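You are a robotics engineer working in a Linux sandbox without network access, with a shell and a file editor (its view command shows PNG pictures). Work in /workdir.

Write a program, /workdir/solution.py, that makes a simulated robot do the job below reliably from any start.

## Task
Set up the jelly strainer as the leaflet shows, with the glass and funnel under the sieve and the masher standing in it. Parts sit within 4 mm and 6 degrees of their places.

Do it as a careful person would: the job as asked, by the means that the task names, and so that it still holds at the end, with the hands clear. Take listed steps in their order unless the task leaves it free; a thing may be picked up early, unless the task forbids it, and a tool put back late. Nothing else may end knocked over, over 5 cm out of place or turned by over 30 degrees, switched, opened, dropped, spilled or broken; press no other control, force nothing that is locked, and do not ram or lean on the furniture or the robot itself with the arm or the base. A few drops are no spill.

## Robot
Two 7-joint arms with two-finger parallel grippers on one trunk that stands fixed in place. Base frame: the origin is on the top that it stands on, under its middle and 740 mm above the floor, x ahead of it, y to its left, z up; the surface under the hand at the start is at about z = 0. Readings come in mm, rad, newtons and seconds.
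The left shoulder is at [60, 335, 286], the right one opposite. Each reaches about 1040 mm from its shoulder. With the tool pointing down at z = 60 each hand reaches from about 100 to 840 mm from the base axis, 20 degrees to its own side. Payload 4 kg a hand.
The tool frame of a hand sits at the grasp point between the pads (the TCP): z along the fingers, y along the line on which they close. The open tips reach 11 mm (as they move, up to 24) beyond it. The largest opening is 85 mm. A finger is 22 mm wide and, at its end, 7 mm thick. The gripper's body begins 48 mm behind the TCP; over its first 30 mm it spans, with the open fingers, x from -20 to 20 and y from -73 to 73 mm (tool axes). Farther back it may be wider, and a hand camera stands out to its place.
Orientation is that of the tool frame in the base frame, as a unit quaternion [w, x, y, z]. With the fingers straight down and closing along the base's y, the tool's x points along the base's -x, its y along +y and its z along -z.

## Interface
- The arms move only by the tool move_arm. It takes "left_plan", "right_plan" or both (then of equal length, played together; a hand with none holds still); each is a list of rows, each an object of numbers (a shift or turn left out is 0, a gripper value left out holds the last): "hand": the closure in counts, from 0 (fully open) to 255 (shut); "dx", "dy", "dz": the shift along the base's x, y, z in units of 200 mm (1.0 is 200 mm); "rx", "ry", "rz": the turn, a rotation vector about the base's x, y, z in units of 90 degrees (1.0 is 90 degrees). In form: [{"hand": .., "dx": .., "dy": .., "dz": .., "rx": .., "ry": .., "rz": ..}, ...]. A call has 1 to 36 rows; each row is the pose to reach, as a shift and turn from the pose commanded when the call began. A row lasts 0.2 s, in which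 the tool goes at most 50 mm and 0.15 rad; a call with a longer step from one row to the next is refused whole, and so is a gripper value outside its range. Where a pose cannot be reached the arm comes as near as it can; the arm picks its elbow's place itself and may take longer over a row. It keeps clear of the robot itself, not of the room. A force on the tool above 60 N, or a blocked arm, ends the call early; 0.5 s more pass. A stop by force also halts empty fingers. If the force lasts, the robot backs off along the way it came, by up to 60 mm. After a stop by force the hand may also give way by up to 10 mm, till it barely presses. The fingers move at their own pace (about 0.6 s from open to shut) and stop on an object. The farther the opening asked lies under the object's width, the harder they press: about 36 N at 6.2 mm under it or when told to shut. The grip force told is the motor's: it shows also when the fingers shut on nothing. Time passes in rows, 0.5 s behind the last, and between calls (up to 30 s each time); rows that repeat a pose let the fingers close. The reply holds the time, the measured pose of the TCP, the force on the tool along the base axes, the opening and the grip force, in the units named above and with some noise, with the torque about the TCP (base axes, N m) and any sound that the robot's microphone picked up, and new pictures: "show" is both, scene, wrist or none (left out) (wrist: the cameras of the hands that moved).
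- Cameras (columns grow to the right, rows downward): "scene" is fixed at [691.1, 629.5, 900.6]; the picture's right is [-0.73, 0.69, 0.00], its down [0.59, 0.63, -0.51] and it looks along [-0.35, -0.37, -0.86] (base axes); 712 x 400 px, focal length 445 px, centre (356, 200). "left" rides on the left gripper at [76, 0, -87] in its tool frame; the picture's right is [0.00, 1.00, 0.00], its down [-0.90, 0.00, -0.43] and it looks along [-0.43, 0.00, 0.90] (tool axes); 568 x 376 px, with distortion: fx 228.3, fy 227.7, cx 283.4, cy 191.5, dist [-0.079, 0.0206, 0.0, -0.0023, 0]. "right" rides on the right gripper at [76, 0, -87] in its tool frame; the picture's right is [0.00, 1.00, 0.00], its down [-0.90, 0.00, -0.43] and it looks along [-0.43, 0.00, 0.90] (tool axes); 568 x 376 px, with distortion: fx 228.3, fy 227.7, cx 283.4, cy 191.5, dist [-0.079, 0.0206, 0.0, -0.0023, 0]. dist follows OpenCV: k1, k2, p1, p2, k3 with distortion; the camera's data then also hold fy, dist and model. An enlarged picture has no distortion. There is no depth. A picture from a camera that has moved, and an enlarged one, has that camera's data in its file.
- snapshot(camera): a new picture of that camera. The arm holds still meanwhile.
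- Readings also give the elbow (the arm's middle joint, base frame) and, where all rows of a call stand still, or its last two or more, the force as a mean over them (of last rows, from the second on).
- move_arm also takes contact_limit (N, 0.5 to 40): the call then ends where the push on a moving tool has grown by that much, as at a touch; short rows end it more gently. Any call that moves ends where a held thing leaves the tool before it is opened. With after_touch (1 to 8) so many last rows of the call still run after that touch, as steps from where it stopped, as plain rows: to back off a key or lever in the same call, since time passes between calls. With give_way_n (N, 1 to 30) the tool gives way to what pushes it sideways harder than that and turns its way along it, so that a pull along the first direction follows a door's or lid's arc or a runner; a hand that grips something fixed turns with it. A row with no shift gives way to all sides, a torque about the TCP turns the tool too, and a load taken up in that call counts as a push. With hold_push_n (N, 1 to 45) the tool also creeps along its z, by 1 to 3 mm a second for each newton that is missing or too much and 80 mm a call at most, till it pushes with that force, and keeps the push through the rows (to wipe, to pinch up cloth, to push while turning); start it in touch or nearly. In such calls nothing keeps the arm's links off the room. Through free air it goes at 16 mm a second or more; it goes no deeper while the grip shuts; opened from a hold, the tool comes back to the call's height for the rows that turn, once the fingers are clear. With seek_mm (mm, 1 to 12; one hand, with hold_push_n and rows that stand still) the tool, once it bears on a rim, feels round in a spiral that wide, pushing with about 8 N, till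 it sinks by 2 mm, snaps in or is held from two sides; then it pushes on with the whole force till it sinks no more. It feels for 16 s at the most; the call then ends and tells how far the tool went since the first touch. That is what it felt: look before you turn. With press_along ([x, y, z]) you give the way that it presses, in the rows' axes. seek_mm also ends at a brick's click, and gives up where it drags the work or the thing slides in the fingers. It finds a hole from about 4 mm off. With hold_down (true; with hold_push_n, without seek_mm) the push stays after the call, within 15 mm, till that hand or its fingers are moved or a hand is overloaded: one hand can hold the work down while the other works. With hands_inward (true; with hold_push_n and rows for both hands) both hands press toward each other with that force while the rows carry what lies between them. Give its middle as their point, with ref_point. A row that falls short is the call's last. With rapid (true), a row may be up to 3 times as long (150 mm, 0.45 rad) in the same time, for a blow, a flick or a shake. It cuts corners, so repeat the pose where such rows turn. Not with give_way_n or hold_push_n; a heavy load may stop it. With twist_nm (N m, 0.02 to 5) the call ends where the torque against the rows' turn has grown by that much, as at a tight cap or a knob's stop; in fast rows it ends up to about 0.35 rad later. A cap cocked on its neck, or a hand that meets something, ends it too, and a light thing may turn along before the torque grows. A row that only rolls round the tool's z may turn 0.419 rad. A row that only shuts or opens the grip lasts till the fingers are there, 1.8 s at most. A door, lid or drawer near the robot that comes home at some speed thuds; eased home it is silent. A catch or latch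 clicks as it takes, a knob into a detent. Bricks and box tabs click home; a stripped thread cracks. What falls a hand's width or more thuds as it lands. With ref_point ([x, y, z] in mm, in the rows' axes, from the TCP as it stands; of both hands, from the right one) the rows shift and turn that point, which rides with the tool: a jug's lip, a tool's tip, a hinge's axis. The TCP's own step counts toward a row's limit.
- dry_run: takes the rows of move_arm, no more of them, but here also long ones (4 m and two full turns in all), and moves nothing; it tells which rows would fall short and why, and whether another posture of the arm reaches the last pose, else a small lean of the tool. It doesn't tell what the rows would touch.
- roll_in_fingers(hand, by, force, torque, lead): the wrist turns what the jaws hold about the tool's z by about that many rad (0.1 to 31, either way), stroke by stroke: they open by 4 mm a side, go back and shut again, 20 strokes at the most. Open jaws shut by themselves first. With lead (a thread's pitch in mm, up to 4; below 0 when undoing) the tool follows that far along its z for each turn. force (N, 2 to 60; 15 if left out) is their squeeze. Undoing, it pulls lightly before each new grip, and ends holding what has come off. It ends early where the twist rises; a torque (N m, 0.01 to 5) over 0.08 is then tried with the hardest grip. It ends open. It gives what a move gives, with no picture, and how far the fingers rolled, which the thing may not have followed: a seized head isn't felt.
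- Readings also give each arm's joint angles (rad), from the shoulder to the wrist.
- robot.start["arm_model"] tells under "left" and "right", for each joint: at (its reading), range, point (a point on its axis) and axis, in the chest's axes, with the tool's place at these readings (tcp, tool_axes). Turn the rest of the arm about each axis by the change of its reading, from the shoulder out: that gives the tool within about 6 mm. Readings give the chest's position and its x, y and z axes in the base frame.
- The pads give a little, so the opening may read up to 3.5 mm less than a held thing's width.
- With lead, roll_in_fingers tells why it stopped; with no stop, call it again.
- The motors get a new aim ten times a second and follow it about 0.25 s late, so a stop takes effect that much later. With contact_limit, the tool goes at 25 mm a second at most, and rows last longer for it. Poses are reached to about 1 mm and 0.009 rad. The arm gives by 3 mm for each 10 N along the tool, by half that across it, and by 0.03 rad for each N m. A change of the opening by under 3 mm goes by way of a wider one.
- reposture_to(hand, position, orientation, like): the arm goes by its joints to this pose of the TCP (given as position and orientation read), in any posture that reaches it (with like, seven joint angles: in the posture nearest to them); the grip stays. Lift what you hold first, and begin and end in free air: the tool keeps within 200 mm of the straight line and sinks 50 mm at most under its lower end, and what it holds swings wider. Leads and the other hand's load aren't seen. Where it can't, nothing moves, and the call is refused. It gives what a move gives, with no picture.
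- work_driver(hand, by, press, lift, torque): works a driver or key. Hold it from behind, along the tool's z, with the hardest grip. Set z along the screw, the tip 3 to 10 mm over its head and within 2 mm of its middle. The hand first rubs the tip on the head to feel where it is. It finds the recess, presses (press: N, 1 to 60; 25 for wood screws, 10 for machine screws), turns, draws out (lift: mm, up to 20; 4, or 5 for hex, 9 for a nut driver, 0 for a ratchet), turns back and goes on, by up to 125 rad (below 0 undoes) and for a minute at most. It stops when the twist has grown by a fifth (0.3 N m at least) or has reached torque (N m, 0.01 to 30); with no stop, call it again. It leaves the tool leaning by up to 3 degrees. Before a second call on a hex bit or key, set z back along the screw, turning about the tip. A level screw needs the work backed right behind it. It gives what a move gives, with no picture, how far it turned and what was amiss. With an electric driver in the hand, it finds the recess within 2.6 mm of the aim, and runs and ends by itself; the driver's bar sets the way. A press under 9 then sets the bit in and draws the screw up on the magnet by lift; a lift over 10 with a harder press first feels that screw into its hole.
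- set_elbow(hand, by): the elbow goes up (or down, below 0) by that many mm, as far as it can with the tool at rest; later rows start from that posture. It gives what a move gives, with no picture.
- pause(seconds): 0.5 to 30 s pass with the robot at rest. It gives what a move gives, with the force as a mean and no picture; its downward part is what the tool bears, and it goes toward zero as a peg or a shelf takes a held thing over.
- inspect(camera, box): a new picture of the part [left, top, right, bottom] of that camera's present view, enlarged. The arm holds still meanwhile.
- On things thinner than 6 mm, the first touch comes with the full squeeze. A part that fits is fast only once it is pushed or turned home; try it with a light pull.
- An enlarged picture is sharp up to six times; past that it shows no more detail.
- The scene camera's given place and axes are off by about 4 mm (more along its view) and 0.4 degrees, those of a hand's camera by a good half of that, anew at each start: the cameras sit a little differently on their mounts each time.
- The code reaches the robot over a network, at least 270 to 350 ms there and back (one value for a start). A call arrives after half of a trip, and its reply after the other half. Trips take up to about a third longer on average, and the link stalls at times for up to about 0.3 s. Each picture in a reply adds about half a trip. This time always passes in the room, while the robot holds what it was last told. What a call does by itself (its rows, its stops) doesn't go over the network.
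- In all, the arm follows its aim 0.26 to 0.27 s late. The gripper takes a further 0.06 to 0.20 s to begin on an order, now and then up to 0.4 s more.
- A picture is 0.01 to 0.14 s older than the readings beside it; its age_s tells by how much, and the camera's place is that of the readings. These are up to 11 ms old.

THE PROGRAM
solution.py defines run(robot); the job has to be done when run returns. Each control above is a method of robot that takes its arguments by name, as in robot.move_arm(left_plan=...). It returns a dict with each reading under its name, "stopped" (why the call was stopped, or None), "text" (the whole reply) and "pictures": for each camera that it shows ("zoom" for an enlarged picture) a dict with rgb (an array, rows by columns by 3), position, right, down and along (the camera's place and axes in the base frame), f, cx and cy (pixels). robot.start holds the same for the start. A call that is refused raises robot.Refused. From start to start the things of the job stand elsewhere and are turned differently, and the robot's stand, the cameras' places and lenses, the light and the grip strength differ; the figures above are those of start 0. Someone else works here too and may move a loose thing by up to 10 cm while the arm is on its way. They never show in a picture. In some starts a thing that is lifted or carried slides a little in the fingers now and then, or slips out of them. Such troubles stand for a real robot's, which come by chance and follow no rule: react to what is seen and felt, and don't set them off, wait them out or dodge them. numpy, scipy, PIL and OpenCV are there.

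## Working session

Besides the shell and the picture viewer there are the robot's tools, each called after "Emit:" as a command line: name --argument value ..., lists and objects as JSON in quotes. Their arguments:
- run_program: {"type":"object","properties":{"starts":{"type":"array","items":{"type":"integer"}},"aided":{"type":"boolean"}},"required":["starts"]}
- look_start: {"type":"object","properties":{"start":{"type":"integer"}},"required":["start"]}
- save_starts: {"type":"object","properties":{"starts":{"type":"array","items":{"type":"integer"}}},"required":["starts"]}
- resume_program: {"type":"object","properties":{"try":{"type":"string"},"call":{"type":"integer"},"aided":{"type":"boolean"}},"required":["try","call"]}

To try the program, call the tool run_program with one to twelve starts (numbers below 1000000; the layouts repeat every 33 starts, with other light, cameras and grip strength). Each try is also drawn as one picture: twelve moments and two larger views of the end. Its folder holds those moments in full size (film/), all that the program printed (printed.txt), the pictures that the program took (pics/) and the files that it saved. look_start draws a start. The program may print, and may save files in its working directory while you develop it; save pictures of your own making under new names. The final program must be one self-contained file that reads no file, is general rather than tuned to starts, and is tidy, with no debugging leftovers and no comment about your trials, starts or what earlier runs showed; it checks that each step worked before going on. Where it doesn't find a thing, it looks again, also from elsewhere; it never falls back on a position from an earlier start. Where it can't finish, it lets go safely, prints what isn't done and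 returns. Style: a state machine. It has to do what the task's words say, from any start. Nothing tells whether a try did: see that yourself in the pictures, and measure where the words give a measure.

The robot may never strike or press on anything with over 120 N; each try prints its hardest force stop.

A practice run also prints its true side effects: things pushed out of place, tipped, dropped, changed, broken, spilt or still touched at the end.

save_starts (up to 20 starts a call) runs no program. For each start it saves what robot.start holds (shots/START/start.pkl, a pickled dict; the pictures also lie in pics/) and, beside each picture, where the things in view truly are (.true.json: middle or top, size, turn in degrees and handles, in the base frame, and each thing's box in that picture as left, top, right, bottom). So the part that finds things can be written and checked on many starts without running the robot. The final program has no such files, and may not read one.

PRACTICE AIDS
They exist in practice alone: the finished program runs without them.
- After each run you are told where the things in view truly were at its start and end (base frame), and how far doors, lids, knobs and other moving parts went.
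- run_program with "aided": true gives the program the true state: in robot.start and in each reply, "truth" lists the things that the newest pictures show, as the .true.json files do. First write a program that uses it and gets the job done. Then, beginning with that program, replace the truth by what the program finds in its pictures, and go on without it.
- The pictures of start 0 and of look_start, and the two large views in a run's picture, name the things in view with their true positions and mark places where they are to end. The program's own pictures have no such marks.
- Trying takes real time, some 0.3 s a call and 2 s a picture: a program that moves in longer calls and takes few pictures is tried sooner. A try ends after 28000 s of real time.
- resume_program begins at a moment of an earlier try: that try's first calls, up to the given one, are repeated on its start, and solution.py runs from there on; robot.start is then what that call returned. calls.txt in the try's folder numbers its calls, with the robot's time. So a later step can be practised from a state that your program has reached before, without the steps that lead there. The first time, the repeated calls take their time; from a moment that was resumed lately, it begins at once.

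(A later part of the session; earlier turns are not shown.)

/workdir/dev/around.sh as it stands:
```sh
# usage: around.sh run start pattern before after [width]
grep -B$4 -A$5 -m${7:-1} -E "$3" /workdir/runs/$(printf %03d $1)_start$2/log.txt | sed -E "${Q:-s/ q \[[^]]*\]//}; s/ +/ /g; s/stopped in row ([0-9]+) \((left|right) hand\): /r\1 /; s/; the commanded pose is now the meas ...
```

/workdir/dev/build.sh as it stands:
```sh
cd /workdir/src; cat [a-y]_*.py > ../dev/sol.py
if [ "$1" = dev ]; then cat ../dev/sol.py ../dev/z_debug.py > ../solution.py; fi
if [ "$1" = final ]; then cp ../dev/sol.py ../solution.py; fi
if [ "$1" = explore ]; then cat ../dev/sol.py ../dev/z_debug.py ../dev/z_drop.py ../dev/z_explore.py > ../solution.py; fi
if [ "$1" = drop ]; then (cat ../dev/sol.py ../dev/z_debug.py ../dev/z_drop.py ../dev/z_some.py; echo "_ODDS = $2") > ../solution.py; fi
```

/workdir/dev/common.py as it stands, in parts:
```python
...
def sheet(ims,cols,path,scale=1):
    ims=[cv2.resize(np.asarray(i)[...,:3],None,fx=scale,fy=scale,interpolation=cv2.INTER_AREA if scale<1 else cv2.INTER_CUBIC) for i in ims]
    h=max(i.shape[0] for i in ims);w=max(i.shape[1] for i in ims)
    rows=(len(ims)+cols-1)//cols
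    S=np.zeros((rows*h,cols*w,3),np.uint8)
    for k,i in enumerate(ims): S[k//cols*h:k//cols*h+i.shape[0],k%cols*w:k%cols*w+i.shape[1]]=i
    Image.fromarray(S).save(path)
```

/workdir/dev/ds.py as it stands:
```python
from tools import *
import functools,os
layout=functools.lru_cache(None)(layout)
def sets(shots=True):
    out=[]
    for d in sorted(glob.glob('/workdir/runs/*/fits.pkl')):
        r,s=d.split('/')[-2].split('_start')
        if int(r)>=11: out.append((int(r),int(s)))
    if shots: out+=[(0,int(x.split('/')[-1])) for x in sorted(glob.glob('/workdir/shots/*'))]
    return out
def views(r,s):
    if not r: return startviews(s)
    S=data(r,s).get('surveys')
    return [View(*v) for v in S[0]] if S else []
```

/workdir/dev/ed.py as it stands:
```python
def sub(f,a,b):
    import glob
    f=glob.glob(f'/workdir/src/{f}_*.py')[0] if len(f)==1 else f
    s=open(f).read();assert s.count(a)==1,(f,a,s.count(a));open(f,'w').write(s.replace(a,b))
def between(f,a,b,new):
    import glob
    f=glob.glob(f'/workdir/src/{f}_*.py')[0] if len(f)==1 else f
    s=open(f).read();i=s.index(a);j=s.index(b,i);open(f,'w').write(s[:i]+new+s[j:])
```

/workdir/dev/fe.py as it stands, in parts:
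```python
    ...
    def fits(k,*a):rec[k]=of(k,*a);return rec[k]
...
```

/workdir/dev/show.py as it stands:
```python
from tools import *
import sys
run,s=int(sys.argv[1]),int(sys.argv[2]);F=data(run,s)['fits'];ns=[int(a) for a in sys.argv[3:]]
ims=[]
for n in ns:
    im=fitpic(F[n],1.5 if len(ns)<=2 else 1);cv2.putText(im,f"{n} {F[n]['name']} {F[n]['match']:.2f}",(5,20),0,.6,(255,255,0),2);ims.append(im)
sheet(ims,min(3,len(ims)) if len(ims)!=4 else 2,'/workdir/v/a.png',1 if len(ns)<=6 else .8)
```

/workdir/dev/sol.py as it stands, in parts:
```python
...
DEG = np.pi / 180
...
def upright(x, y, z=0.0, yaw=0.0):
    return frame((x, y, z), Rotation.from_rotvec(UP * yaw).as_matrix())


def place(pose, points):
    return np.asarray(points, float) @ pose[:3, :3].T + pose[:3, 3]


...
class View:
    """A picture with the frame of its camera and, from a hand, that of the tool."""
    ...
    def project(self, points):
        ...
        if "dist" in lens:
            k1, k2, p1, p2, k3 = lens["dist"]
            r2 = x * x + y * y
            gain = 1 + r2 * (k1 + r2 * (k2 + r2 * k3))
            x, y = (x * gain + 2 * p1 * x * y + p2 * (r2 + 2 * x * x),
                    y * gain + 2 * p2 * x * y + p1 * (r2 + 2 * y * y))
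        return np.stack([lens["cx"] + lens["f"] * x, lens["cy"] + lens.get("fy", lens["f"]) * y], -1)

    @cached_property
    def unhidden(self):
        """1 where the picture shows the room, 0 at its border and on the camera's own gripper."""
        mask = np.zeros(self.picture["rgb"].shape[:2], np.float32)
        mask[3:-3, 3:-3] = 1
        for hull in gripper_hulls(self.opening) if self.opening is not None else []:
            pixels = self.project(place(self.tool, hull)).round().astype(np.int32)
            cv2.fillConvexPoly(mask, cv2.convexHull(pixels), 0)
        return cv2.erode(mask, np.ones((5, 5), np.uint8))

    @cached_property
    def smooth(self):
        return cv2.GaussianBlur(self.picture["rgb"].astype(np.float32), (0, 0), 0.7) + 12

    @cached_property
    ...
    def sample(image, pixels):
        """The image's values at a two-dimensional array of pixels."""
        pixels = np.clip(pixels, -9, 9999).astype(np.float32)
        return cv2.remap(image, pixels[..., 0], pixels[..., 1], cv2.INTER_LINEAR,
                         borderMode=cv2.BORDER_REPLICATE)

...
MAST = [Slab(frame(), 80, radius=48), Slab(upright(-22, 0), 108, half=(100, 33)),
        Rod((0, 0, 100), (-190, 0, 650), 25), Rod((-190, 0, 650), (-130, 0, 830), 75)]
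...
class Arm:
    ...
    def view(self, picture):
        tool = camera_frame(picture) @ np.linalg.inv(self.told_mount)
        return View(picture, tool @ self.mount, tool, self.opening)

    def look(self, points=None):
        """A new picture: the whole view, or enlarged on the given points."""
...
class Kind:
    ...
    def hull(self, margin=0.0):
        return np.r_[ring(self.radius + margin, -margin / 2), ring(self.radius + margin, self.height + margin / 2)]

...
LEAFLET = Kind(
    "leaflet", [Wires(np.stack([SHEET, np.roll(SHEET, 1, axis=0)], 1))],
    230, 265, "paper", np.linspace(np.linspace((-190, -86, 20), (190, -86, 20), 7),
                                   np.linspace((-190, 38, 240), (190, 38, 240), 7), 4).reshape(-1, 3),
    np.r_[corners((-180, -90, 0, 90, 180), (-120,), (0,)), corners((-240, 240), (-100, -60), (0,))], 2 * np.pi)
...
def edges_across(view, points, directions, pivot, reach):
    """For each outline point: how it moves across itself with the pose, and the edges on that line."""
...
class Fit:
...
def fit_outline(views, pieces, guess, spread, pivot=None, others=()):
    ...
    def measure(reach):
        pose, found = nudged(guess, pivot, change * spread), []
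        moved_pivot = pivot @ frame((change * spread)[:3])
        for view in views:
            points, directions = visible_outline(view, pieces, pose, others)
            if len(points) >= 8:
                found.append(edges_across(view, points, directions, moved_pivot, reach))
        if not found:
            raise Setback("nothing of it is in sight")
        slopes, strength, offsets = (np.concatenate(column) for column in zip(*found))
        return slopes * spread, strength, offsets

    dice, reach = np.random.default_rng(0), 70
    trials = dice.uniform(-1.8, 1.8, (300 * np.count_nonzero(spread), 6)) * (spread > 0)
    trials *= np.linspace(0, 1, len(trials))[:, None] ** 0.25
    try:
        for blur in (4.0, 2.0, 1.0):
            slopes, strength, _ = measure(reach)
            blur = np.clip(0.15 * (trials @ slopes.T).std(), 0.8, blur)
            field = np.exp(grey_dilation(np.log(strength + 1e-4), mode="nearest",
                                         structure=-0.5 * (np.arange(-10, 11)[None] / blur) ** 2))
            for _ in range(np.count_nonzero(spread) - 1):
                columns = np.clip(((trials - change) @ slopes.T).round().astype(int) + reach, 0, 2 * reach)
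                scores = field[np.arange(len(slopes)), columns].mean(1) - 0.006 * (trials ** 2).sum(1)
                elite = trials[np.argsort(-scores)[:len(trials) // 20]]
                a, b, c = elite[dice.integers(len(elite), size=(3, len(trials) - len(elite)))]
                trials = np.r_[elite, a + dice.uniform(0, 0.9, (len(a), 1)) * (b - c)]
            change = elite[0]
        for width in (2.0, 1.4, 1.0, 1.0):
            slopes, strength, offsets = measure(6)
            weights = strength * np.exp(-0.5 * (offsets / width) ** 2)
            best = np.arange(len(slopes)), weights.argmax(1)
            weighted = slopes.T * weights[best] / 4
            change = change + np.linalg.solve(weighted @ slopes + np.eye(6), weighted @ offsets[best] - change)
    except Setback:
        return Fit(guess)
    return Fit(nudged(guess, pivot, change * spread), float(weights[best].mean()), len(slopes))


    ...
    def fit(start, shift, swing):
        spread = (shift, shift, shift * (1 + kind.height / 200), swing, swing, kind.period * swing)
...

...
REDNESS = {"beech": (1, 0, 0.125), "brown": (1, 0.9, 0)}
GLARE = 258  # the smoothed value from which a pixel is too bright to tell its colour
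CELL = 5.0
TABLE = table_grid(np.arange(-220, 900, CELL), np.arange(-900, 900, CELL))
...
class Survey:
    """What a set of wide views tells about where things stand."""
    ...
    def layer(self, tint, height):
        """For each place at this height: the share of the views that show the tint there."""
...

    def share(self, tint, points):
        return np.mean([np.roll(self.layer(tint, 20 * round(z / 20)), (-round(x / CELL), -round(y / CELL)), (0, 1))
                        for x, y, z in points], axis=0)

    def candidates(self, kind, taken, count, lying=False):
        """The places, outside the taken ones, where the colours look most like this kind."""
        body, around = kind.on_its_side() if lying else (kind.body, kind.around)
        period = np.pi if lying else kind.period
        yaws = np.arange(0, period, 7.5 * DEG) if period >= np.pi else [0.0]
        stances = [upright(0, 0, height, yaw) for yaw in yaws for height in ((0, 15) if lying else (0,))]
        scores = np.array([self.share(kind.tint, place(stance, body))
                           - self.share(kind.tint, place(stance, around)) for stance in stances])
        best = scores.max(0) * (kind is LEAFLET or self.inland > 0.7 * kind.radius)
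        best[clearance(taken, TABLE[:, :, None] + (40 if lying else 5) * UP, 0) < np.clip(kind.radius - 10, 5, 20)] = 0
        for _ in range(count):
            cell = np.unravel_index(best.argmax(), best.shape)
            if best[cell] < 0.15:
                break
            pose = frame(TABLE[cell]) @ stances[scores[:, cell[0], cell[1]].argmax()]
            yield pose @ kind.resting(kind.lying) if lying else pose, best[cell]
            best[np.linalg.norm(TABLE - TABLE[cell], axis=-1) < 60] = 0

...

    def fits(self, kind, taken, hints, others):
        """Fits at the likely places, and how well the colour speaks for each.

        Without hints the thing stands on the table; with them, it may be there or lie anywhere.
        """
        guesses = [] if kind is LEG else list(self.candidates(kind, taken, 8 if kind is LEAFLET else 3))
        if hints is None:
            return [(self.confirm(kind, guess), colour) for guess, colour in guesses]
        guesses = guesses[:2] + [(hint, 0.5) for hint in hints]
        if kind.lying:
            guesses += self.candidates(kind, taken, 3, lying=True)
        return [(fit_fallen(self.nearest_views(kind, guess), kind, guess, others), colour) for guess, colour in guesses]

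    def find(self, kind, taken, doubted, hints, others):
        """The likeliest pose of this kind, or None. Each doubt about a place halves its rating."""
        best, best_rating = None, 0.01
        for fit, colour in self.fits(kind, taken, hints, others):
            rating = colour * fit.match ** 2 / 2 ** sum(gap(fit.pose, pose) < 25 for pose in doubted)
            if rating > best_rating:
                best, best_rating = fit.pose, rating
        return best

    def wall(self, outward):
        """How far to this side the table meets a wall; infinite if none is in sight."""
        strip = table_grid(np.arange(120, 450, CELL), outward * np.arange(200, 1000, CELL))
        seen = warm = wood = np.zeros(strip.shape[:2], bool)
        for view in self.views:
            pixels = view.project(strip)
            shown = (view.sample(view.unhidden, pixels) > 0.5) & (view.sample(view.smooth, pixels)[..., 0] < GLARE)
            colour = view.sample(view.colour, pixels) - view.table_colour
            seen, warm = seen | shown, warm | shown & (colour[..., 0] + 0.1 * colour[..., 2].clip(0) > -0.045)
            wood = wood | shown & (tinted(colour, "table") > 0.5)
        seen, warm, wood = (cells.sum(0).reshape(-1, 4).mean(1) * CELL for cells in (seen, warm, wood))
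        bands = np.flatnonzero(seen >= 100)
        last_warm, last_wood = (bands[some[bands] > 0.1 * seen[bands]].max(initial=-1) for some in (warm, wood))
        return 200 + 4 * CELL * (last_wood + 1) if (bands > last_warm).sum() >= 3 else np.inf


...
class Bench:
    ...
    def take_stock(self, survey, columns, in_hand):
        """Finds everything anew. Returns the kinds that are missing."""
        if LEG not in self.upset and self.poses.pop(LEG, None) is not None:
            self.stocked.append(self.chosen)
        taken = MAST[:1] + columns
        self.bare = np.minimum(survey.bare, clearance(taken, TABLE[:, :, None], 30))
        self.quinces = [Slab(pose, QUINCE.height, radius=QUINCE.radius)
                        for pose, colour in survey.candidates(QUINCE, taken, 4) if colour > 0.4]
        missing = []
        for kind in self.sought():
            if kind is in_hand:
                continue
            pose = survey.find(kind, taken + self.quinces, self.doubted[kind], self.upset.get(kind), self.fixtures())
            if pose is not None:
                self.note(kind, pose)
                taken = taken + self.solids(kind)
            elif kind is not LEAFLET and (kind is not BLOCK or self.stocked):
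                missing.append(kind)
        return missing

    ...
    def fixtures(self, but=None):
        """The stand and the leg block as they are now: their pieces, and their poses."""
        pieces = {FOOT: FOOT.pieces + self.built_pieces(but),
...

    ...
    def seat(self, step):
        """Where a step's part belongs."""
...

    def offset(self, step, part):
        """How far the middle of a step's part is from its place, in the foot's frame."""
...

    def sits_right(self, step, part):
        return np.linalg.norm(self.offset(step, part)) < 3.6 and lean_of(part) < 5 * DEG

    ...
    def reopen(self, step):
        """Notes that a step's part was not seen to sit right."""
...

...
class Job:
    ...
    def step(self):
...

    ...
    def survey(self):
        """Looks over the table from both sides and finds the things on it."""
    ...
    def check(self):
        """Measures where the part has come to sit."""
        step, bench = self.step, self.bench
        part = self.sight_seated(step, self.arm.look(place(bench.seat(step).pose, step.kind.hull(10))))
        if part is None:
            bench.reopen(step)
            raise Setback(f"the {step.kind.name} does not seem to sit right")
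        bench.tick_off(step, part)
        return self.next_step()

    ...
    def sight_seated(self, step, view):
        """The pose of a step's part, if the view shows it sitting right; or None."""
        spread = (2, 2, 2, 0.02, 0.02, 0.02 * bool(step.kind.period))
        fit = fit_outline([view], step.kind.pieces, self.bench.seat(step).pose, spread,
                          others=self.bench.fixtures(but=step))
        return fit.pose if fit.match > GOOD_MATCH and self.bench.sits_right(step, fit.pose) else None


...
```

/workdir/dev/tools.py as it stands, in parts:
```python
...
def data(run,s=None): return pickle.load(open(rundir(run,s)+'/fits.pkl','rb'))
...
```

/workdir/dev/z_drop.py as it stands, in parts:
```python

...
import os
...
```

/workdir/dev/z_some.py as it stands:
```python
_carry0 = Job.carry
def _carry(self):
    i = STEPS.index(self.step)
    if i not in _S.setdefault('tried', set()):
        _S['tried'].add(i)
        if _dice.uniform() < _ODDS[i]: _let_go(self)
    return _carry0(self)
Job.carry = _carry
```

View /workdir/v/a.png

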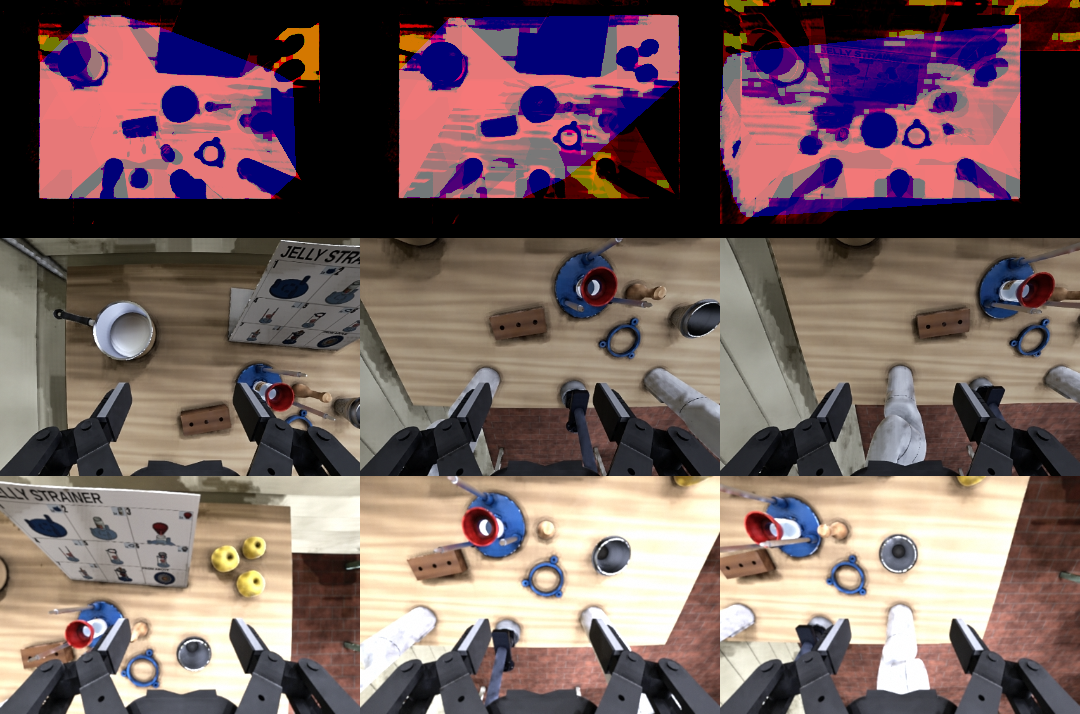

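```bash
cd /workdir/dev; for s in 57 29; do sh around.sh 23 $s "INSERT glass" 0 11 140; done; OMP_NUM_THREADS=1 python show.py 23 57 12 13 14 16
```

```text
[48 113] INSERT glass 
[49 113] fit 14 glass m0.54 n130 [375.32 2.62 75.8 ] d [-0.1 0.87 2.01] [0.47 0.58 0.07] lean 0.8 E[ 0.8 -0.7 1.8] 0
[50 113] fit 15 foot m0.87 n144 [375.42 1.7 0. ] d [0.15 0.18 0. ] [ 0. 0. -0.06] lean 0.0 E[-0.6 -0.3 -0.5] 0
[51 117] move r 7 cl5 [375.2 2.3 97.9] F [0.4 -0.7 -0.8] w 54.1 39.5 
[52 118] move r 2 cl6 [373.8 2.5 98.1] F [0.6 -0.3 -1.6] w 54.1 39.3 
[53 121] move r 11 cl10 [374.0 2.7 63.1] F [0.2 0.0 4.0] w 54.1 39.8 
[53 121] RELEASE glass 
[54 123] move r 2 [374.0 2.7 63.1] F [-0.2 0.6 -0.1] w 80.2 0.1 
[55 125] move r 5 [373.8 2.6 126.6] F [0.0 0.4 0.1] w 80.2 0.1 
[56 126] move r 2 [374.1 2.9 125.3] F [1.2 1.0 -0.4] w 85.3 0.0 
[56 126] CHECK glass 
[57 126] fit 16 glass m0.55 n219 [374.26 1.92 13.4 ] d [-1.17 0.22 0.4 ] [ 0.07 0.04 -0. ] lean 0.1 E[ 0.3 -1.1 0.4] 0
[46 105] INSERT glass 
[47 105] fit 14 glass m0.60 n130 [296.51 10.45 79.14] d [0.79 0.7 1.84] [-0.3 0.34 -0. ] lean 0.5 E[0.8 0.6 2.1] 0
[48 105] fit 15 foot m0.90 n154 [294.77 8.92 0. ] d [-0.05 -0.05 0. ] [0. 0. 0.04] lean 0.0 E[-0.2 -0.1 -0.5] 0
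[49 109] move r 7 cl5 [294.3 8.5 98.7] F [-0.9 -0.1 -0.5] w 54.0 37.7 
[50 112] move r 11 cl10 [293.5 8.5 63.6] F [-1.2 -1.1 7.5] w 54.0 38.1 
[50 112] RELEASE glass 
[51 114] move r 2 [293.5 8.4 63.6] F [-0.4 -0.3 -0.4] w 80.0 0.0 
[52 116] move r 5 [294.2 9.2 125.9] F [-0.4 0.1 0.5] w 80.0 0.0 
[53 117] move r 2 [294.0 8.7 126.0] F [-0.3 -0.5 -0.5] w 85.3 0.1 
[53 117] CHECK glass 
[54 117] fit 16 glass m0.69 n219 [294.03 8.31 13.17] d [-0.74 -0.61 0.17] [ 0.07 -0.06 0. ] lean 0.1 E[1. 0.3 0.2] 0
[54 117] APPROACH funnel 
```

View /workdir/v/a.png

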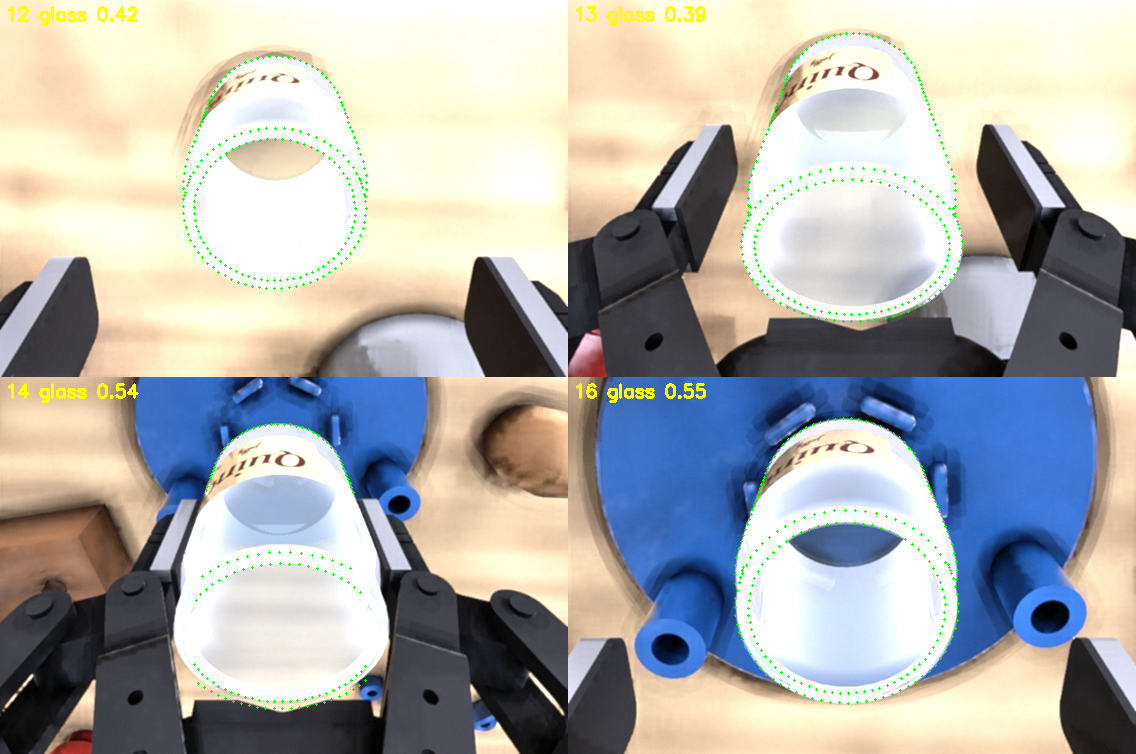

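```bash
cd /workdir/dev; python - <<'E'
from ed import *
sub('f',"GLARE = 258  # the smoothed value from which a pixel is too bright to tell its colour\n","")
sub('f',"shown = (view.sample(view.unhidden, pixels) > 0.5) & (view.sample(view.smooth, pixels)[..., 0] < GLARE)","shown = view.sample(view.unhidden - view.glare.max(-1), pixels) > 0.5")
sub('b','''    @cached_property
    def colour(self):''','''    @cached_property
    def glare(self):
        """For each colour channel: 1 where it is too bright to show anything."""
        return np.float32(cv2.blur(self.picture["rgb"], (5, 5)) > 243)

    @cached_property
    def colour(self):''')
sub('e','''                found.append(edges_across(view, points, directions, moved_pivot, reach))
''','''                glare = view.sample(view.glare, view.project(points)[None])[0].min(-1)
                found.append((*edges_across(view, points, directions, moved_pivot, reach), glare))
''')
sub('e','''        slopes, strength, offsets = (np.concatenate(column) for column in zip(*found))
        return slopes * spread, strength, offsets
''','''        slopes, strength, offsets, glare = (np.concatenate(column) for column in zip(*found))
        return slopes * spread, strength, offsets, glare
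''')
sub('e',"slopes, strength, _ = measure(reach)","slopes, strength, _, _ = measure(reach)")
sub('e',"slopes, strength, offsets = measure(6)","slopes, strength, offsets, glare = measure(6)")
sub('e',"float(weights[best].mean()), len(slopes))","np.average(weights[best], weights=1 - 0.8 * glare), len(slopes))")
between('f','''    @cached_property
    def wood(self):''','''    def share(''','''    def wood(self, share):
        """Where so many of the views show the table top, without specks and small gaps."""
        cells = cv2.morphologyEx(np.uint8(self.layer("table", 0) > share), cv2.MORPH_OPEN, np.ones((5, 5)))
        return cv2.morphologyEx(cells, cv2.MORPH_CLOSE, np.ones((21, 21)))

    @cached_property
    def inland(self):
        """How far each place lies inside the hull of the robot's stand and the table top round it."""
        stand = np.uint8((abs(TABLE[..., 0] - 20) < 40) & (abs(TABLE[..., 1]) < 380))
        stretches = cv2.findContours(self.wood(0.3) | stand, cv2.RETR_EXTERNAL, cv2.CHAIN_APPROX_SIMPLE)[0]
        top = cv2.fillConvexPoly(stand, cv2.convexHull(max(stretches, key=cv2.contourArea)), 1)
        return CELL * cv2.distanceTransform(top, cv2.DIST_L2, 3)

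    @property
    def bare(self):
        """How far the bare table top reaches round each place."""
        return np.minimum(CELL * cv2.distanceTransform(self.wood(0.4), cv2.DIST_L2, 3), self.inland - 40)

''')
sub('f','''    def fits(self, kind, taken, hints, others):''','''    def fits(self, kind, taken, known, hints, others):''')
sub('f','''        if hints is None:
''','''        guesses = [(pose, 0.5) for pose in known] + guesses
        if hints is None:
''')
sub('f',"guesses = guesses[:2] + [(hint","guesses = guesses[:3] + [(hint")
sub('f',"def find(self, kind, taken, doubted, hints, others):","def find(self, kind, taken, known, doubted, hints, others):")
sub('f',"self.fits(kind, taken, hints, others)","self.fits(kind, taken, known, hints, others)")
sub('g',"            pose = survey.find(kind, taken + self.quinces, self.doubted[kind], self.upset.get(kind), self.fixtures())\n",
'''            known = [self.poses[kind]] if kind in self.poses else []
            pose = survey.find(kind, taken + self.quinces, known, self.doubted[kind], self.upset.get(kind),
                               self.fixtures())
''')
sub('g','''    def sits_right(self, step, part):
        return np.linalg.norm(self.offset(step, part)) < 3.6 and''','''    def sits_right(self, step, part, within=3.6):
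        return np.linalg.norm(self.offset(step, part)) < within and''')
between('i','''        part = self.sight_seated(step, self.arm''','''            bench.reopen(step)''','''        part = self.sight_seated(step, self.arm.look(place(bench.seat(step).pose, step.kind.hull(10))))
        if part is None or not bench.sits_right(step, part):
''')
sub('i','''if the view shows it sitting right; or None."""''','''if the view shows it at its seat; or None."""''')
sub('i',"self.bench.sits_right(step, fit.pose) else None","self.bench.sits_right(step, fit.pose, 6) else None")
E
sh build.sh dev; OMP_NUM_THREADS=1 python fe.py runs | cut -c1-130; OMP_NUM_THREADS=1 python - <<'E'
from ds import *
print([(s,Survey(views(0,s)).wall(1),Survey(views(0,s)).wall(-1)) for s in (57,48,3,36,69,102,135,168)])
S=Survey([View(*v) for v in data(23,48)['surveys'][2]])
print([(f.pose[:2,3].round(),round(c,2),round(f.match,2)) for f,c in S.fits(LEAFLET,MAST[:1],[upright(498,120,0,-97*DEG)],None,())])
ims=[]
for r,s in sets(False)[-24:]:
    S=Survey(views(r,s));ims.append(np.dstack([S.layer('table',0)*255,(S.bare>100)*120,(S.inland>0)*160]).astype(np.uint8)[::-1,::-1])
sheet(ims,6,'/workdir/v/a.png',.5)
E
```

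```text
foot 42 wrong 0 | ratio 14/0:15.6(0.84,0.65) 17/14:16.1(0.97,0.77) 19/25:16.4(0.93,0.77) 23/48:16.5(0.94,0.75) 23/57:16.7(0.95,0.7
hoop 42 wrong 0 | ratio 14/0:16.1(0.55,0.54) 15/5:16.6(0.74,0.62) 18/21:19.6(0.79,0.70) 19/25:20.2(0.78,0.81) 17/13:20.3(0.64,0.61
funnel 42 wrong 0 | ratio 23/48:11.1(0.86,0.71) 16/19:19.5(0.93,0.71) 18/6:21.8(0.82,0.69) 17/16:22.8(0.87,0.63) 15/4:24.2(0.91,0.
leg block 42 wrong 0 | ratio 15/4:2.8(0.86,0.56) 17/16:2.9(0.75,0.69) 15/35:3.1(0.83,0.65) 23/57:3.6(0.88,0.63) 19/24:3.7(0.81,0.5
sieve 42 wrong 0 | ratio 16/36:5.7(0.88,0.64) 14/3:6.6(0.87,0.62) 20/69:7.4(0.91,0.62) 15/11:8.3(0.88,0.61) 14/10:9.1(0.86,0.67) |
glass 42 wrong 0 | ratio 15/23:3.8(0.86,0.61) 23/57:3.8(0.82,0.62) 20/69:4.4(0.79,0.59) 17/16:4.8(0.75,0.54) 19/25:5.1(0.78,0.61) 
masher 42 wrong 0 | ratio 23/48:4.1(0.68,0.59) 23/29:4.7(0.79,0.57) 20/29:5.4(0.78,0.60) 19/22:5.7(0.76,0.59) 15/11:6.5(0.72,0.69)
leaflet 42 wrong 0 | ratio 18/21:2.2(0.82,0.66) 20/69:2.2(0.78,0.65) 14/0:2.2(0.54,0.72) 20/40:2.3(0.73,0.75) 23/57:2.3(0.73,0.70)
[(57, inf, np.float64(340.0)), (48, inf, inf), (3, np.float64(480.0), inf), (36, np.float64(420.0), inf), (69, np.float64(420.0), inf), (102, np.float64(420.0), inf), (135, np.float64(500.0), inf), (168, np.float64(420.0), inf)]
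[(array([498., 119.]), 0.5, np.float64(0.75)), (array([ 740., -663.]), np.float32(0.41), np.float64(0.44)), (array([ 740., -791.]), np.float32(0.41), np.float64(0.54)), (array([ 740., -728.]), np.float32(0.4), np.float64(0.51)), (array([  2., 778.]), np.float32(0.4), np.float64(0.12)), (array([492.,  61.]), np.float32(0.38), np.float64(0.53)), (array([ 678., -696.]), np.float32(0.38), np.float64(0.12)), (array([147., 797.]), np.float32(0.36), np.float64(0.16)), (array([-48., 378.]), np.float32(0.36), np.float64(0.22))]
```

View /workdir/v/a.png

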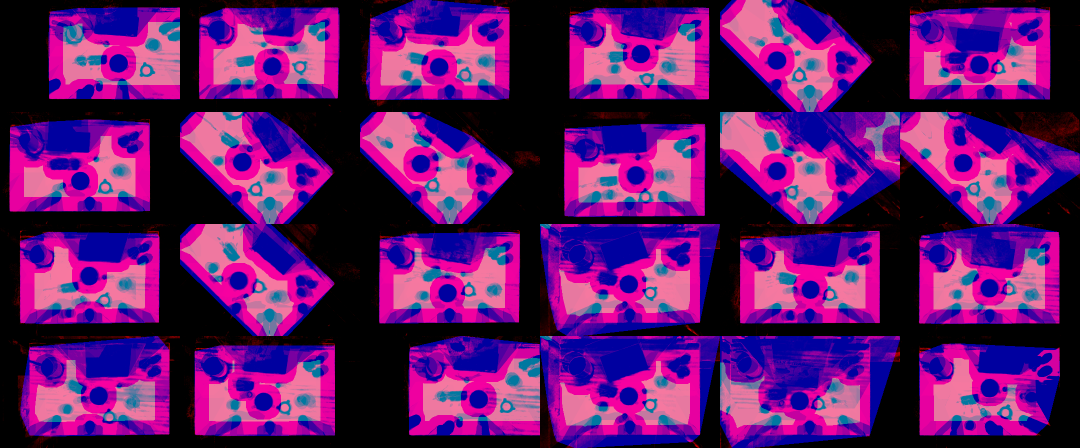

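```bash
cd /workdir/dev; python - <<'E'
from ed import *
sub('f',"np.flatnonzero(seen >= 100)","np.flatnonzero(seen >= 170)")
sub('f',"        best = scores.max(0) * (kind is LEAFLET or self.inland > 0.7 * kind.radius)\n",
"""        possible = np.linalg.norm(TABLE, axis=-1) < 820 if kind is LEAFLET else self.inland > 0.7 * kind.radius
        best = scores.max(0) * possible
""")
E
sh build.sh dev; OMP_NUM_THREADS=1 python - <<'E'
from ds import *
W=defaultdict(list)
for r,s in sets():
    V=views(r,s)
    if not V: continue
    W[s%33].append(('S' if r else '')+f"{Survey(V).wall(1):.0f}"+('' if np.isinf(Survey(V).wall(-1)) else f"/{Survey(V).wall(-1):.0f}"))
for k in sorted(W):
    if set(W[k])-{'inf','Sinf'}:print(k,*[w for w in W[k] if w!='inf' or k==3],end=' | ')
S=Survey([View(*v) for v in data(23,48)['surveys'][2]])
print(S.find(LEAFLET,MAST[:1],[],[],None,())[:2,3],max(np.linalg.norm(layout(s)[LEAFLET][0][:2,3]) for s in range(33)))
E
```

```text
0 Sinf/880 | 1 S800 800 820 | 2 S820 800 | 3 S500 S420 S420 420 500 420 480 inf 420 | 4 S680 S700 | 5 Sinf/640 | 7 S760 S760 S760 S760 760 | 8 S720 | 9 S820 | 10 S900 900 900 920 | 11 S960 860 860 860 | 12 S820 800 820 800 | 13 S620 | 14 Sinf/620 | 15 S820 S920 800 | 16 S820 | 17 Sinf/640 | 18 Sinf/640 | 19 S820 | 21 S660 | 22 Sinf/900 | 23 S660 | 24 S700 S720 | 25 Sinf/640 | 26 S720 | 27 S720 | 28 Sinf/900 | 29 S820 S820 | 30 S720 | 31 Sinf/900 | 32 S720 | [482.89 -25.74] 705.1815369108865
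```

Emit:
run_program --starts '[100,101,104,105,107,109,111,112]'

```text
start 100: the program ran to its end; ended at 447 s after 232 calls; force stops 0; side effects: none; picture: runs/024_start100/film.png
truly, at the start (base frame, mm): strainer foot middle [363.0, 84.0, 24.0], turned 88.0 degrees; strainer leg middle [313.0, 320.0, 107.0], turned -91.0 degrees; strainer leg middle [312.0, 270.0, 107.0], turned -91.0 degrees; strainer leg middle [311.0, 220.0, 107.0], turned -91.0 degrees; jelly glass middle [428.0, 304.0, 39.0], turned 148.0 degrees; jam funnel middle [200.0, 315.0, 23.0], turned 19.0 degrees; sieve hoop middle [164.0, -120.0, 8.0], turned -3.0 degrees; cone sieve middle [382.0, -205.0, 42.0], turned -101.0 degrees; wooden masher middle [94.0, 79.0, 61.0], turned 52.0 degrees; stewing pan middle [580.0, 605.0, 46.0], turned 75.0 degrees; leaflet middle [635.0, 137.0, 133.0], turned -91.0 degrees; leg block middle [312.0, 270.0, 19.0], turned -91.0 degrees
truly, at the end (base frame, mm): strainer foot middle [363.0, 84.0, 24.0], turned 88.0 degrees; strainer leg middle [396.0, 22.0, 112.0], turned -91.0 degrees; strainer leg middle [293.0, 87.0, 112.0], turned -91.0 degrees; strainer leg middle [401.0, 143.0, 112.0], turned -91.0 degrees; jelly glass middle [365.0, 84.0, 52.0], turned 147.0 degrees; jam funnel middle [365.0, 85.0, 100.0], turned 19.0 degrees; sieve hoop middle [370.0, 96.0, 199.0], turned -32.0 degrees; cone sieve middle [364.0, 84.0, 180.0], turned -101.0 degrees; wooden masher middle [364.0, 86.0, 203.0], turned 52.0 degrees; leg block middle [312.0, 270.0, 19.0], turned -91.0 degrees; windfall quince middle [521.0, -411.0, 42.0], turned 10.0 degrees
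The strainer is set up.

start 101: the program ran to its end; ended at 562 s after 271 calls; force stops 0; side effects: none; picture: runs/024_start101/film.png
truly, at the start (base frame, mm): strainer foot middle [170.0, 110.0, 24.0], turned -89.0 degrees; strainer leg middle [298.0, 364.0, 107.0], turned -103.0 degrees; strainer leg middle [286.0, 315.0, 107.0], turned -103.0 degrees; strainer leg middle [274.0, 267.0, 107.0], turned -103.0 degrees; jelly glass middle [4.0, 124.0, 39.0], turned 173.0 degrees; jam funnel middle [-41.0, 257.0, 23.0], turned 166.0 degrees; sieve hoop middle [21.0, -155.0, 8.0], turned -73.0 degrees; cone sieve middle [266.0, -255.0, 42.0], turned 4.0 degrees; wooden masher middle [338.0, -51.0, 61.0], turned 150.0 degrees; leaflet middle [511.0, 12.0, 133.0], turned -89.0 degrees; stewing pan middle [480.0, 605.0, 46.0], turned 75.0 degrees; leg block middle [286.0, 315.0, 19.0], turned -103.0 degrees; windfall quince middle [503.0, -326.0, 42.0], turned -90.0 degrees
truly, at the end (base frame, mm): strainer foot middle [170.0, 110.0, 24.0], turned -89.0 degrees; strainer leg middle [137.0, 49.0, 112.0], turned -104.0 degrees; strainer leg middle [134.0, 170.0, 112.0], turned -104.0 degrees; strainer leg middle [241.0, 112.0, 112.0], turned -103.0 degrees; jelly glass middle [170.0, 111.0, 52.0], turned 173.0 degrees; jam funnel middle [169.0, 110.0, 100.0], turned 151.0 degrees; sieve hoop middle [183.0, 110.0, 199.0], turned -89.0 degrees; cone sieve middle [170.0, 111.0, 180.0], turned 5.0 degrees; wooden masher middle [170.0, 110.0, 203.0], turned 150.0 degrees; windfall quince middle [421.0, -411.0, 42.0], turned 10.0 degrees; leg block middle [286.0, 315.0, 19.0], turned -103.0 degrees; windfall quince middle [503.0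, -326.0, 42.0], turned -90.0 degrees; stewing pan middle [480.0, 605.0, 46.0], turned 75.0 degrees
grasp: the left hand fell short
grasp: the left hand fell short
The strainer is set up.

start 104: the program ran to its end; ended at 440 s after 210 calls; force stops 0; side effects: none; picture: runs/024_start104/film.png
truly, at the start (base frame, mm): strainer foot middle [297.0, 344.0, 24.0], turned 39.0 degrees; strainer leg middle [530.0, 289.0, 107.0], turned -139.0 degrees; strainer leg middle [492.0, 256.0, 107.0], turned -139.0 degrees; strainer leg middle [454.0, 224.0, 107.0], turned -139.0 degrees; jelly glass middle [630.0, 487.0, 39.0], turned 100.0 degrees; jam funnel middle [453.0, 434.0, 23.0], turned -39.0 degrees; sieve hoop middle [141.0, 182.0, 8.0], turned 81.0 degrees; cone sieve middle [285.0, -10.0, 42.0], turned 103.0 degrees; wooden masher middle [491.0, 103.0, 61.0], turned -64.0 degrees; leaflet middle [638.0, 25.0, 133.0], turned -133.0 degrees; leg block middle [492.0, 256.0, 19.0], turned -139.0 degrees
truly, at the end (base frame, mm): strainer foot middle [297.0, 344.0, 24.0], turned 39.0 degrees; strainer leg middle [272.0, 279.0, 112.0], turned -139.0 degrees; strainer leg middle [253.0, 399.0, 112.0], turned -139.0 degrees; strainer leg middle [366.0, 355.0, 112.0], turned -139.0 degrees; jelly glass middle [297.0, 344.0, 52.0], turned 100.0 degrees; jam funnel middle [297.0, 345.0, 100.0], turned -38.0 degrees; sieve hoop middle [289.0, 354.0, 199.0], turned 39.0 degrees; cone sieve middle [297.0, 344.0, 180.0], turned 104.0 degrees; wooden masher middle [298.0, 343.0, 203.0], turned -64.0 degrees; windfall quince middle [338.0, -303.0, 42.0], turned -135.0 degrees; windfall quince middle [219.0, -305.0, 42.0], turned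 -35.0 degrees; windfall quince middle [295.0, -405.0, 37.0], turned -85.0 degrees
The strainer is set up.

start 105: the program ran to its end; ended at 442 s after 224 calls; force stops 0; side effects: none; picture: runs/024_start105/film.png
truly, at the start (base frame, mm): strainer foot middle [309.0, 323.0, 24.0], turned -10.0 degrees; strainer leg middle [645.0, 386.0, 107.0], turned -157.0 degrees; strainer leg middle [599.0, 367.0, 107.0], turned -157.0 degrees; strainer leg middle [553.0, 347.0, 107.0], turned -157.0 degrees; jelly glass middle [599.0, 134.0, 39.0], turned 7.0 degrees; jam funnel middle [503.0, 195.0, 23.0], turned 6.0 degrees; sieve hoop middle [111.0, 165.0, 8.0], turned -128.0 degrees; cone sieve middle [332.0, -12.0, 42.0], turned 34.0 degrees; wooden masher middle [428.0, 96.0, 61.0], turned -124.0 degrees; leaflet middle [702.0, -6.0, 133.0], turned -130.0 degrees; leg block middle [599.0, 367.0, 19.0], turned -157.0 degrees; windfall quince middle [338.0, -303.0, 42.0], turned -135.0 degrees
truly, at the end (base frame, mm): strainer foot middle [309.0, 323.0, 24.0], turned -10.0 degrees; strainer leg middle [243.0, 299.0, 112.0], turned 173.0 degrees; strainer leg middle [320.0, 392.0, 112.0], turned -142.0 degrees; strainer leg middle [362.0, 278.0, 112.0], turned 173.0 degrees; jelly glass middle [310.0, 323.0, 52.0], turned 7.0 degrees; jam funnel middle [310.0, 323.0, 100.0], turned 5.0 degrees; sieve hoop middle [319.0, 315.0, 199.0], turned -130.0 degrees; cone sieve middle [310.0, 322.0, 180.0], turned 33.0 degrees; wooden masher middle [309.0, 322.0, 203.0], turned -124.0 degrees; windfall quince middle [338.0, -303.0, 42.0], turned -135.0 degrees; windfall quince middle [219.0, -305.0, 42.0], turned -35.0 degrees; windfall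 quince middle [295.0, -405.0, 37.0], turned -85.0 degrees
The strainer is set up.

start 107: the program ran to its end; ended at 494 s after 249 calls; force stops 0; side effects: none; picture: runs/024_start107/film.png
truly, at the start (base frame, mm): strainer foot middle [230.0, -27.0, 24.0], turned -94.0 degrees; strainer leg middle [284.0, 286.0, 107.0], turned -81.0 degrees; strainer leg middle [292.0, 236.0, 107.0], turned -81.0 degrees; strainer leg middle [300.0, 187.0, 107.0], turned -81.0 degrees; jelly glass middle [381.0, -55.0, 39.0], turned -127.0 degrees; jam funnel middle [69.0, 186.0, 23.0], turned -139.0 degrees; sieve hoop middle [212.0, -309.0, 8.0], turned 99.0 degrees; cone sieve middle [417.0, -224.0, 42.0], turned 162.0 degrees; wooden masher middle [451.0, 57.0, 61.0], turned -19.0 degrees; windfall quince middle [603.0, -426.0, 42.0], turned -90.0 degrees; leaflet middle [650.0, -31.0, 133.0], turned -97.0 degrees; windfall quince middle [521.0, -511.0, 42.0], turned 10.0 degrees; leg block middle [292.0, 236.0, 19.0], turned -81.0 degrees; windfall quince middle [645.0, -528.0, 37.0], turned -40.0 degrees
truly, at the end (base frame, mm): strainer foot middle [230.0, -27.0, 24.0], turned -94.0 degrees; strainer leg middle [191.0, -85.0, 112.0], turned -81.0 degrees; strainer leg middle [200.0, 36.0, 112.0], turned -81.0 degrees; strainer leg middle [300.0, -32.0, 112.0], turned -81.0 degrees; jelly glass middle [229.0, -27.0, 52.0], turned -128.0 degrees; jam funnel middle [229.0, -27.0, 100.0], turned -139.0 degrees; sieve hoop middle [223.0, -37.0, 199.0], turned 146.0 degrees; cone sieve middle [231.0, -27.0, 180.0], turned 162.0 degrees; wooden masher middle [231.0, -26.0, 203.0], turned -19.0 degrees; leg block middle [292.0,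 237.0, 19.0], turned -81.0 degrees; windfall quince middle [521.0, -511.0, 42.0], turned 10.0 degrees
The strainer is set up.

start 109: the program ran to its end; ended at 528 s after 266 calls; force stops 0; side effects: none; picture: runs/024_start109/film.png
truly, at the start (base frame, mm): strainer foot middle [251.0, 190.0, 24.0], turned 98.0 degrees; strainer leg middle [444.0, 402.0, 107.0], turned -103.0 degrees; strainer leg middle [432.0, 353.0, 107.0], turned -103.0 degrees; strainer leg middle [421.0, 305.0, 107.0], turned -103.0 degrees; jelly glass middle [202.0, 339.0, 39.0], turned 168.0 degrees; sieve hoop middle [202.0, -87.0, 8.0], turned 151.0 degrees; cone sieve middle [528.0, 9.0, 42.0], turned -77.0 degrees; wooden masher middle [416.0, 77.0, 61.0], turned 105.0 degrees; leg block middle [432.0, 353.0, 19.0], turned -103.0 degrees; leaflet middle [626.0, 309.0, 133.0], turned -86.0 degrees; stewing pan middle [580.0, 705.0, 46.0], turned 75.0 degrees
truly, at the end (base frame, mm): strainer foot middle [251.0, 190.0, 24.0], turned 98.0 degrees; strainer leg middle [181.0, 181.0, 112.0], turned -103.0 degrees; strainer leg middle [277.0, 255.0, 112.0], turned -103.0 degrees; strainer leg middle [294.0, 135.0, 112.0], turned -88.0 degrees; jelly glass middle [252.0, 190.0, 52.0], turned 153.0 degrees; jam funnel middle [252.0, 189.0, 100.0], turned -19.0 degrees; sieve hoop middle [238.0, 189.0, 199.0], turned 98.0 degrees; cone sieve middle [252.0, 193.0, 180.0], turned -76.0 degrees; wooden masher middle [253.0, 194.0, 203.0], turned 105.0 degrees; windfall quince middle [521.0, -311.0, 42.0], turned 10.0 degrees
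check: the masher does not seem to sit right
The strainer is set up.

start 111: the program ran to its end; ended at 416 s after 204 calls; force stops 0; side effects: none; picture: runs/024_start111/film.png
truly, at the start (base frame, mm): strainer foot middle [277.0, 119.0, 24.0], turned -95.0 degrees; strainer leg middle [368.0, 381.0, 107.0], turned -96.0 degrees; strainer leg middle [363.0, 331.0, 107.0], turned -96.0 degrees; strainer leg middle [358.0, 282.0, 107.0], turned -96.0 degrees; jelly glass middle [205.0, 263.0, 39.0], turned -71.0 degrees; jam funnel middle [148.0, 423.0, 23.0], turned 98.0 degrees; sieve hoop middle [156.0, -116.0, 8.0], turned -85.0 degrees; cone sieve middle [324.0, -226.0, 42.0], turned 152.0 degrees; wooden masher middle [459.0, 228.0, 61.0], turned -67.0 degrees; leg block middle [363.0, 331.0, 19.0], turned -96.0 degrees; stewing pan middle [580.0, 605.0, 46.0], turned 75.0 degrees; leaflet middle [646.0, 151.0, 133.0], turned -93.0 degrees
truly, at the end (base frame, mm): strainer foot middle [277.0, 119.0, 24.0], turned -95.0 degrees; strainer leg middle [237.0, 61.0, 112.0], turned -96.0 degrees; strainer leg middle [248.0, 182.0, 112.0], turned -96.0 degrees; strainer leg middle [347.0, 113.0, 112.0], turned -96.0 degrees; jelly glass middle [276.0, 118.0, 52.0], turned -70.0 degrees; jam funnel middle [276.0, 117.0, 100.0], turned 100.0 degrees; sieve hoop middle [290.0, 117.0, 199.0], turned -95.0 degrees; cone sieve middle [278.0, 119.0, 180.0], turned 151.0 degrees; wooden masher middle [277.0, 118.0, 203.0], turned -67.0 degrees; leg block middle [363.0, 331.0, 19.0], turned -96.0 degrees; windfall quince middle [521.0, -411.0, 42.0], turned 10.0 degrees
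The strainer is set up.

start 112: the program ran to its end; ended at 486 s after 230 calls; force stops 0; side effects: none; picture: runs/024_start112/film.png
truly, at the start (base frame, mm): strainer foot middle [357.0, -112.0, 24.0], turned -86.0 degrees; strainer leg middle [340.0, 160.0, 107.0], turned -90.0 degrees; strainer leg middle [340.0, 110.0, 107.0], turned -90.0 degrees; strainer leg middle [340.0, 60.0, 107.0], turned -90.0 degrees; jelly glass middle [433.0, 56.0, 39.0], turned -160.0 degrees; jam funnel middle [220.0, 139.0, 23.0], turned 35.0 degrees; sieve hoop middle [94.0, -177.0, 8.0], turned 97.0 degrees; cone sieve middle [247.0, -353.0, 42.0], turned 116.0 degrees; wooden masher middle [426.0, -280.0, 61.0], turned 87.0 degrees; windfall quince middle [603.0, -526.0, 42.0], turned -90.0 degrees; windfall quince middle [521.0, -611.0, 42.0], turned 10.0 degrees; leaflet middle [623.0, -138.0, 133.0], turned -100.0 degrees; leg block middle [340.0, 110.0, 19.0], turned -90.0 degrees; windfall quince middle [645.0, -628.0, 37.0], turned -40.0 degrees
truly, at the end (base frame, mm): strainer foot middle [357.0, -112.0, 24.0], turned -86.0 degrees; strainer leg middle [326.0, -175.0, 112.0], turned -97.0 degrees; strainer leg middle [319.0, -54.0, 112.0], turned -90.0 degrees; strainer leg middle [427.0, -108.0, 112.0], turned -90.0 degrees; jelly glass middle [357.0, -112.0, 52.0], turned -157.0 degrees; jam funnel middle [357.0, -111.0, 100.0], turned 35.0 degrees; sieve hoop middle [352.0, -125.0, 199.0], turned 154.0 degrees; cone sieve middle [359.0, -111.0, 180.0], turned 117.0 degrees; wooden masher middle [358.0, -112.0, 203.0], turned 87.0 degrees; leg block middle [340.0, 110.0, 19.0], turned -90.0 degrees
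grasp: the fingers touched something on their way round the hoop
The strainer is set up.
```

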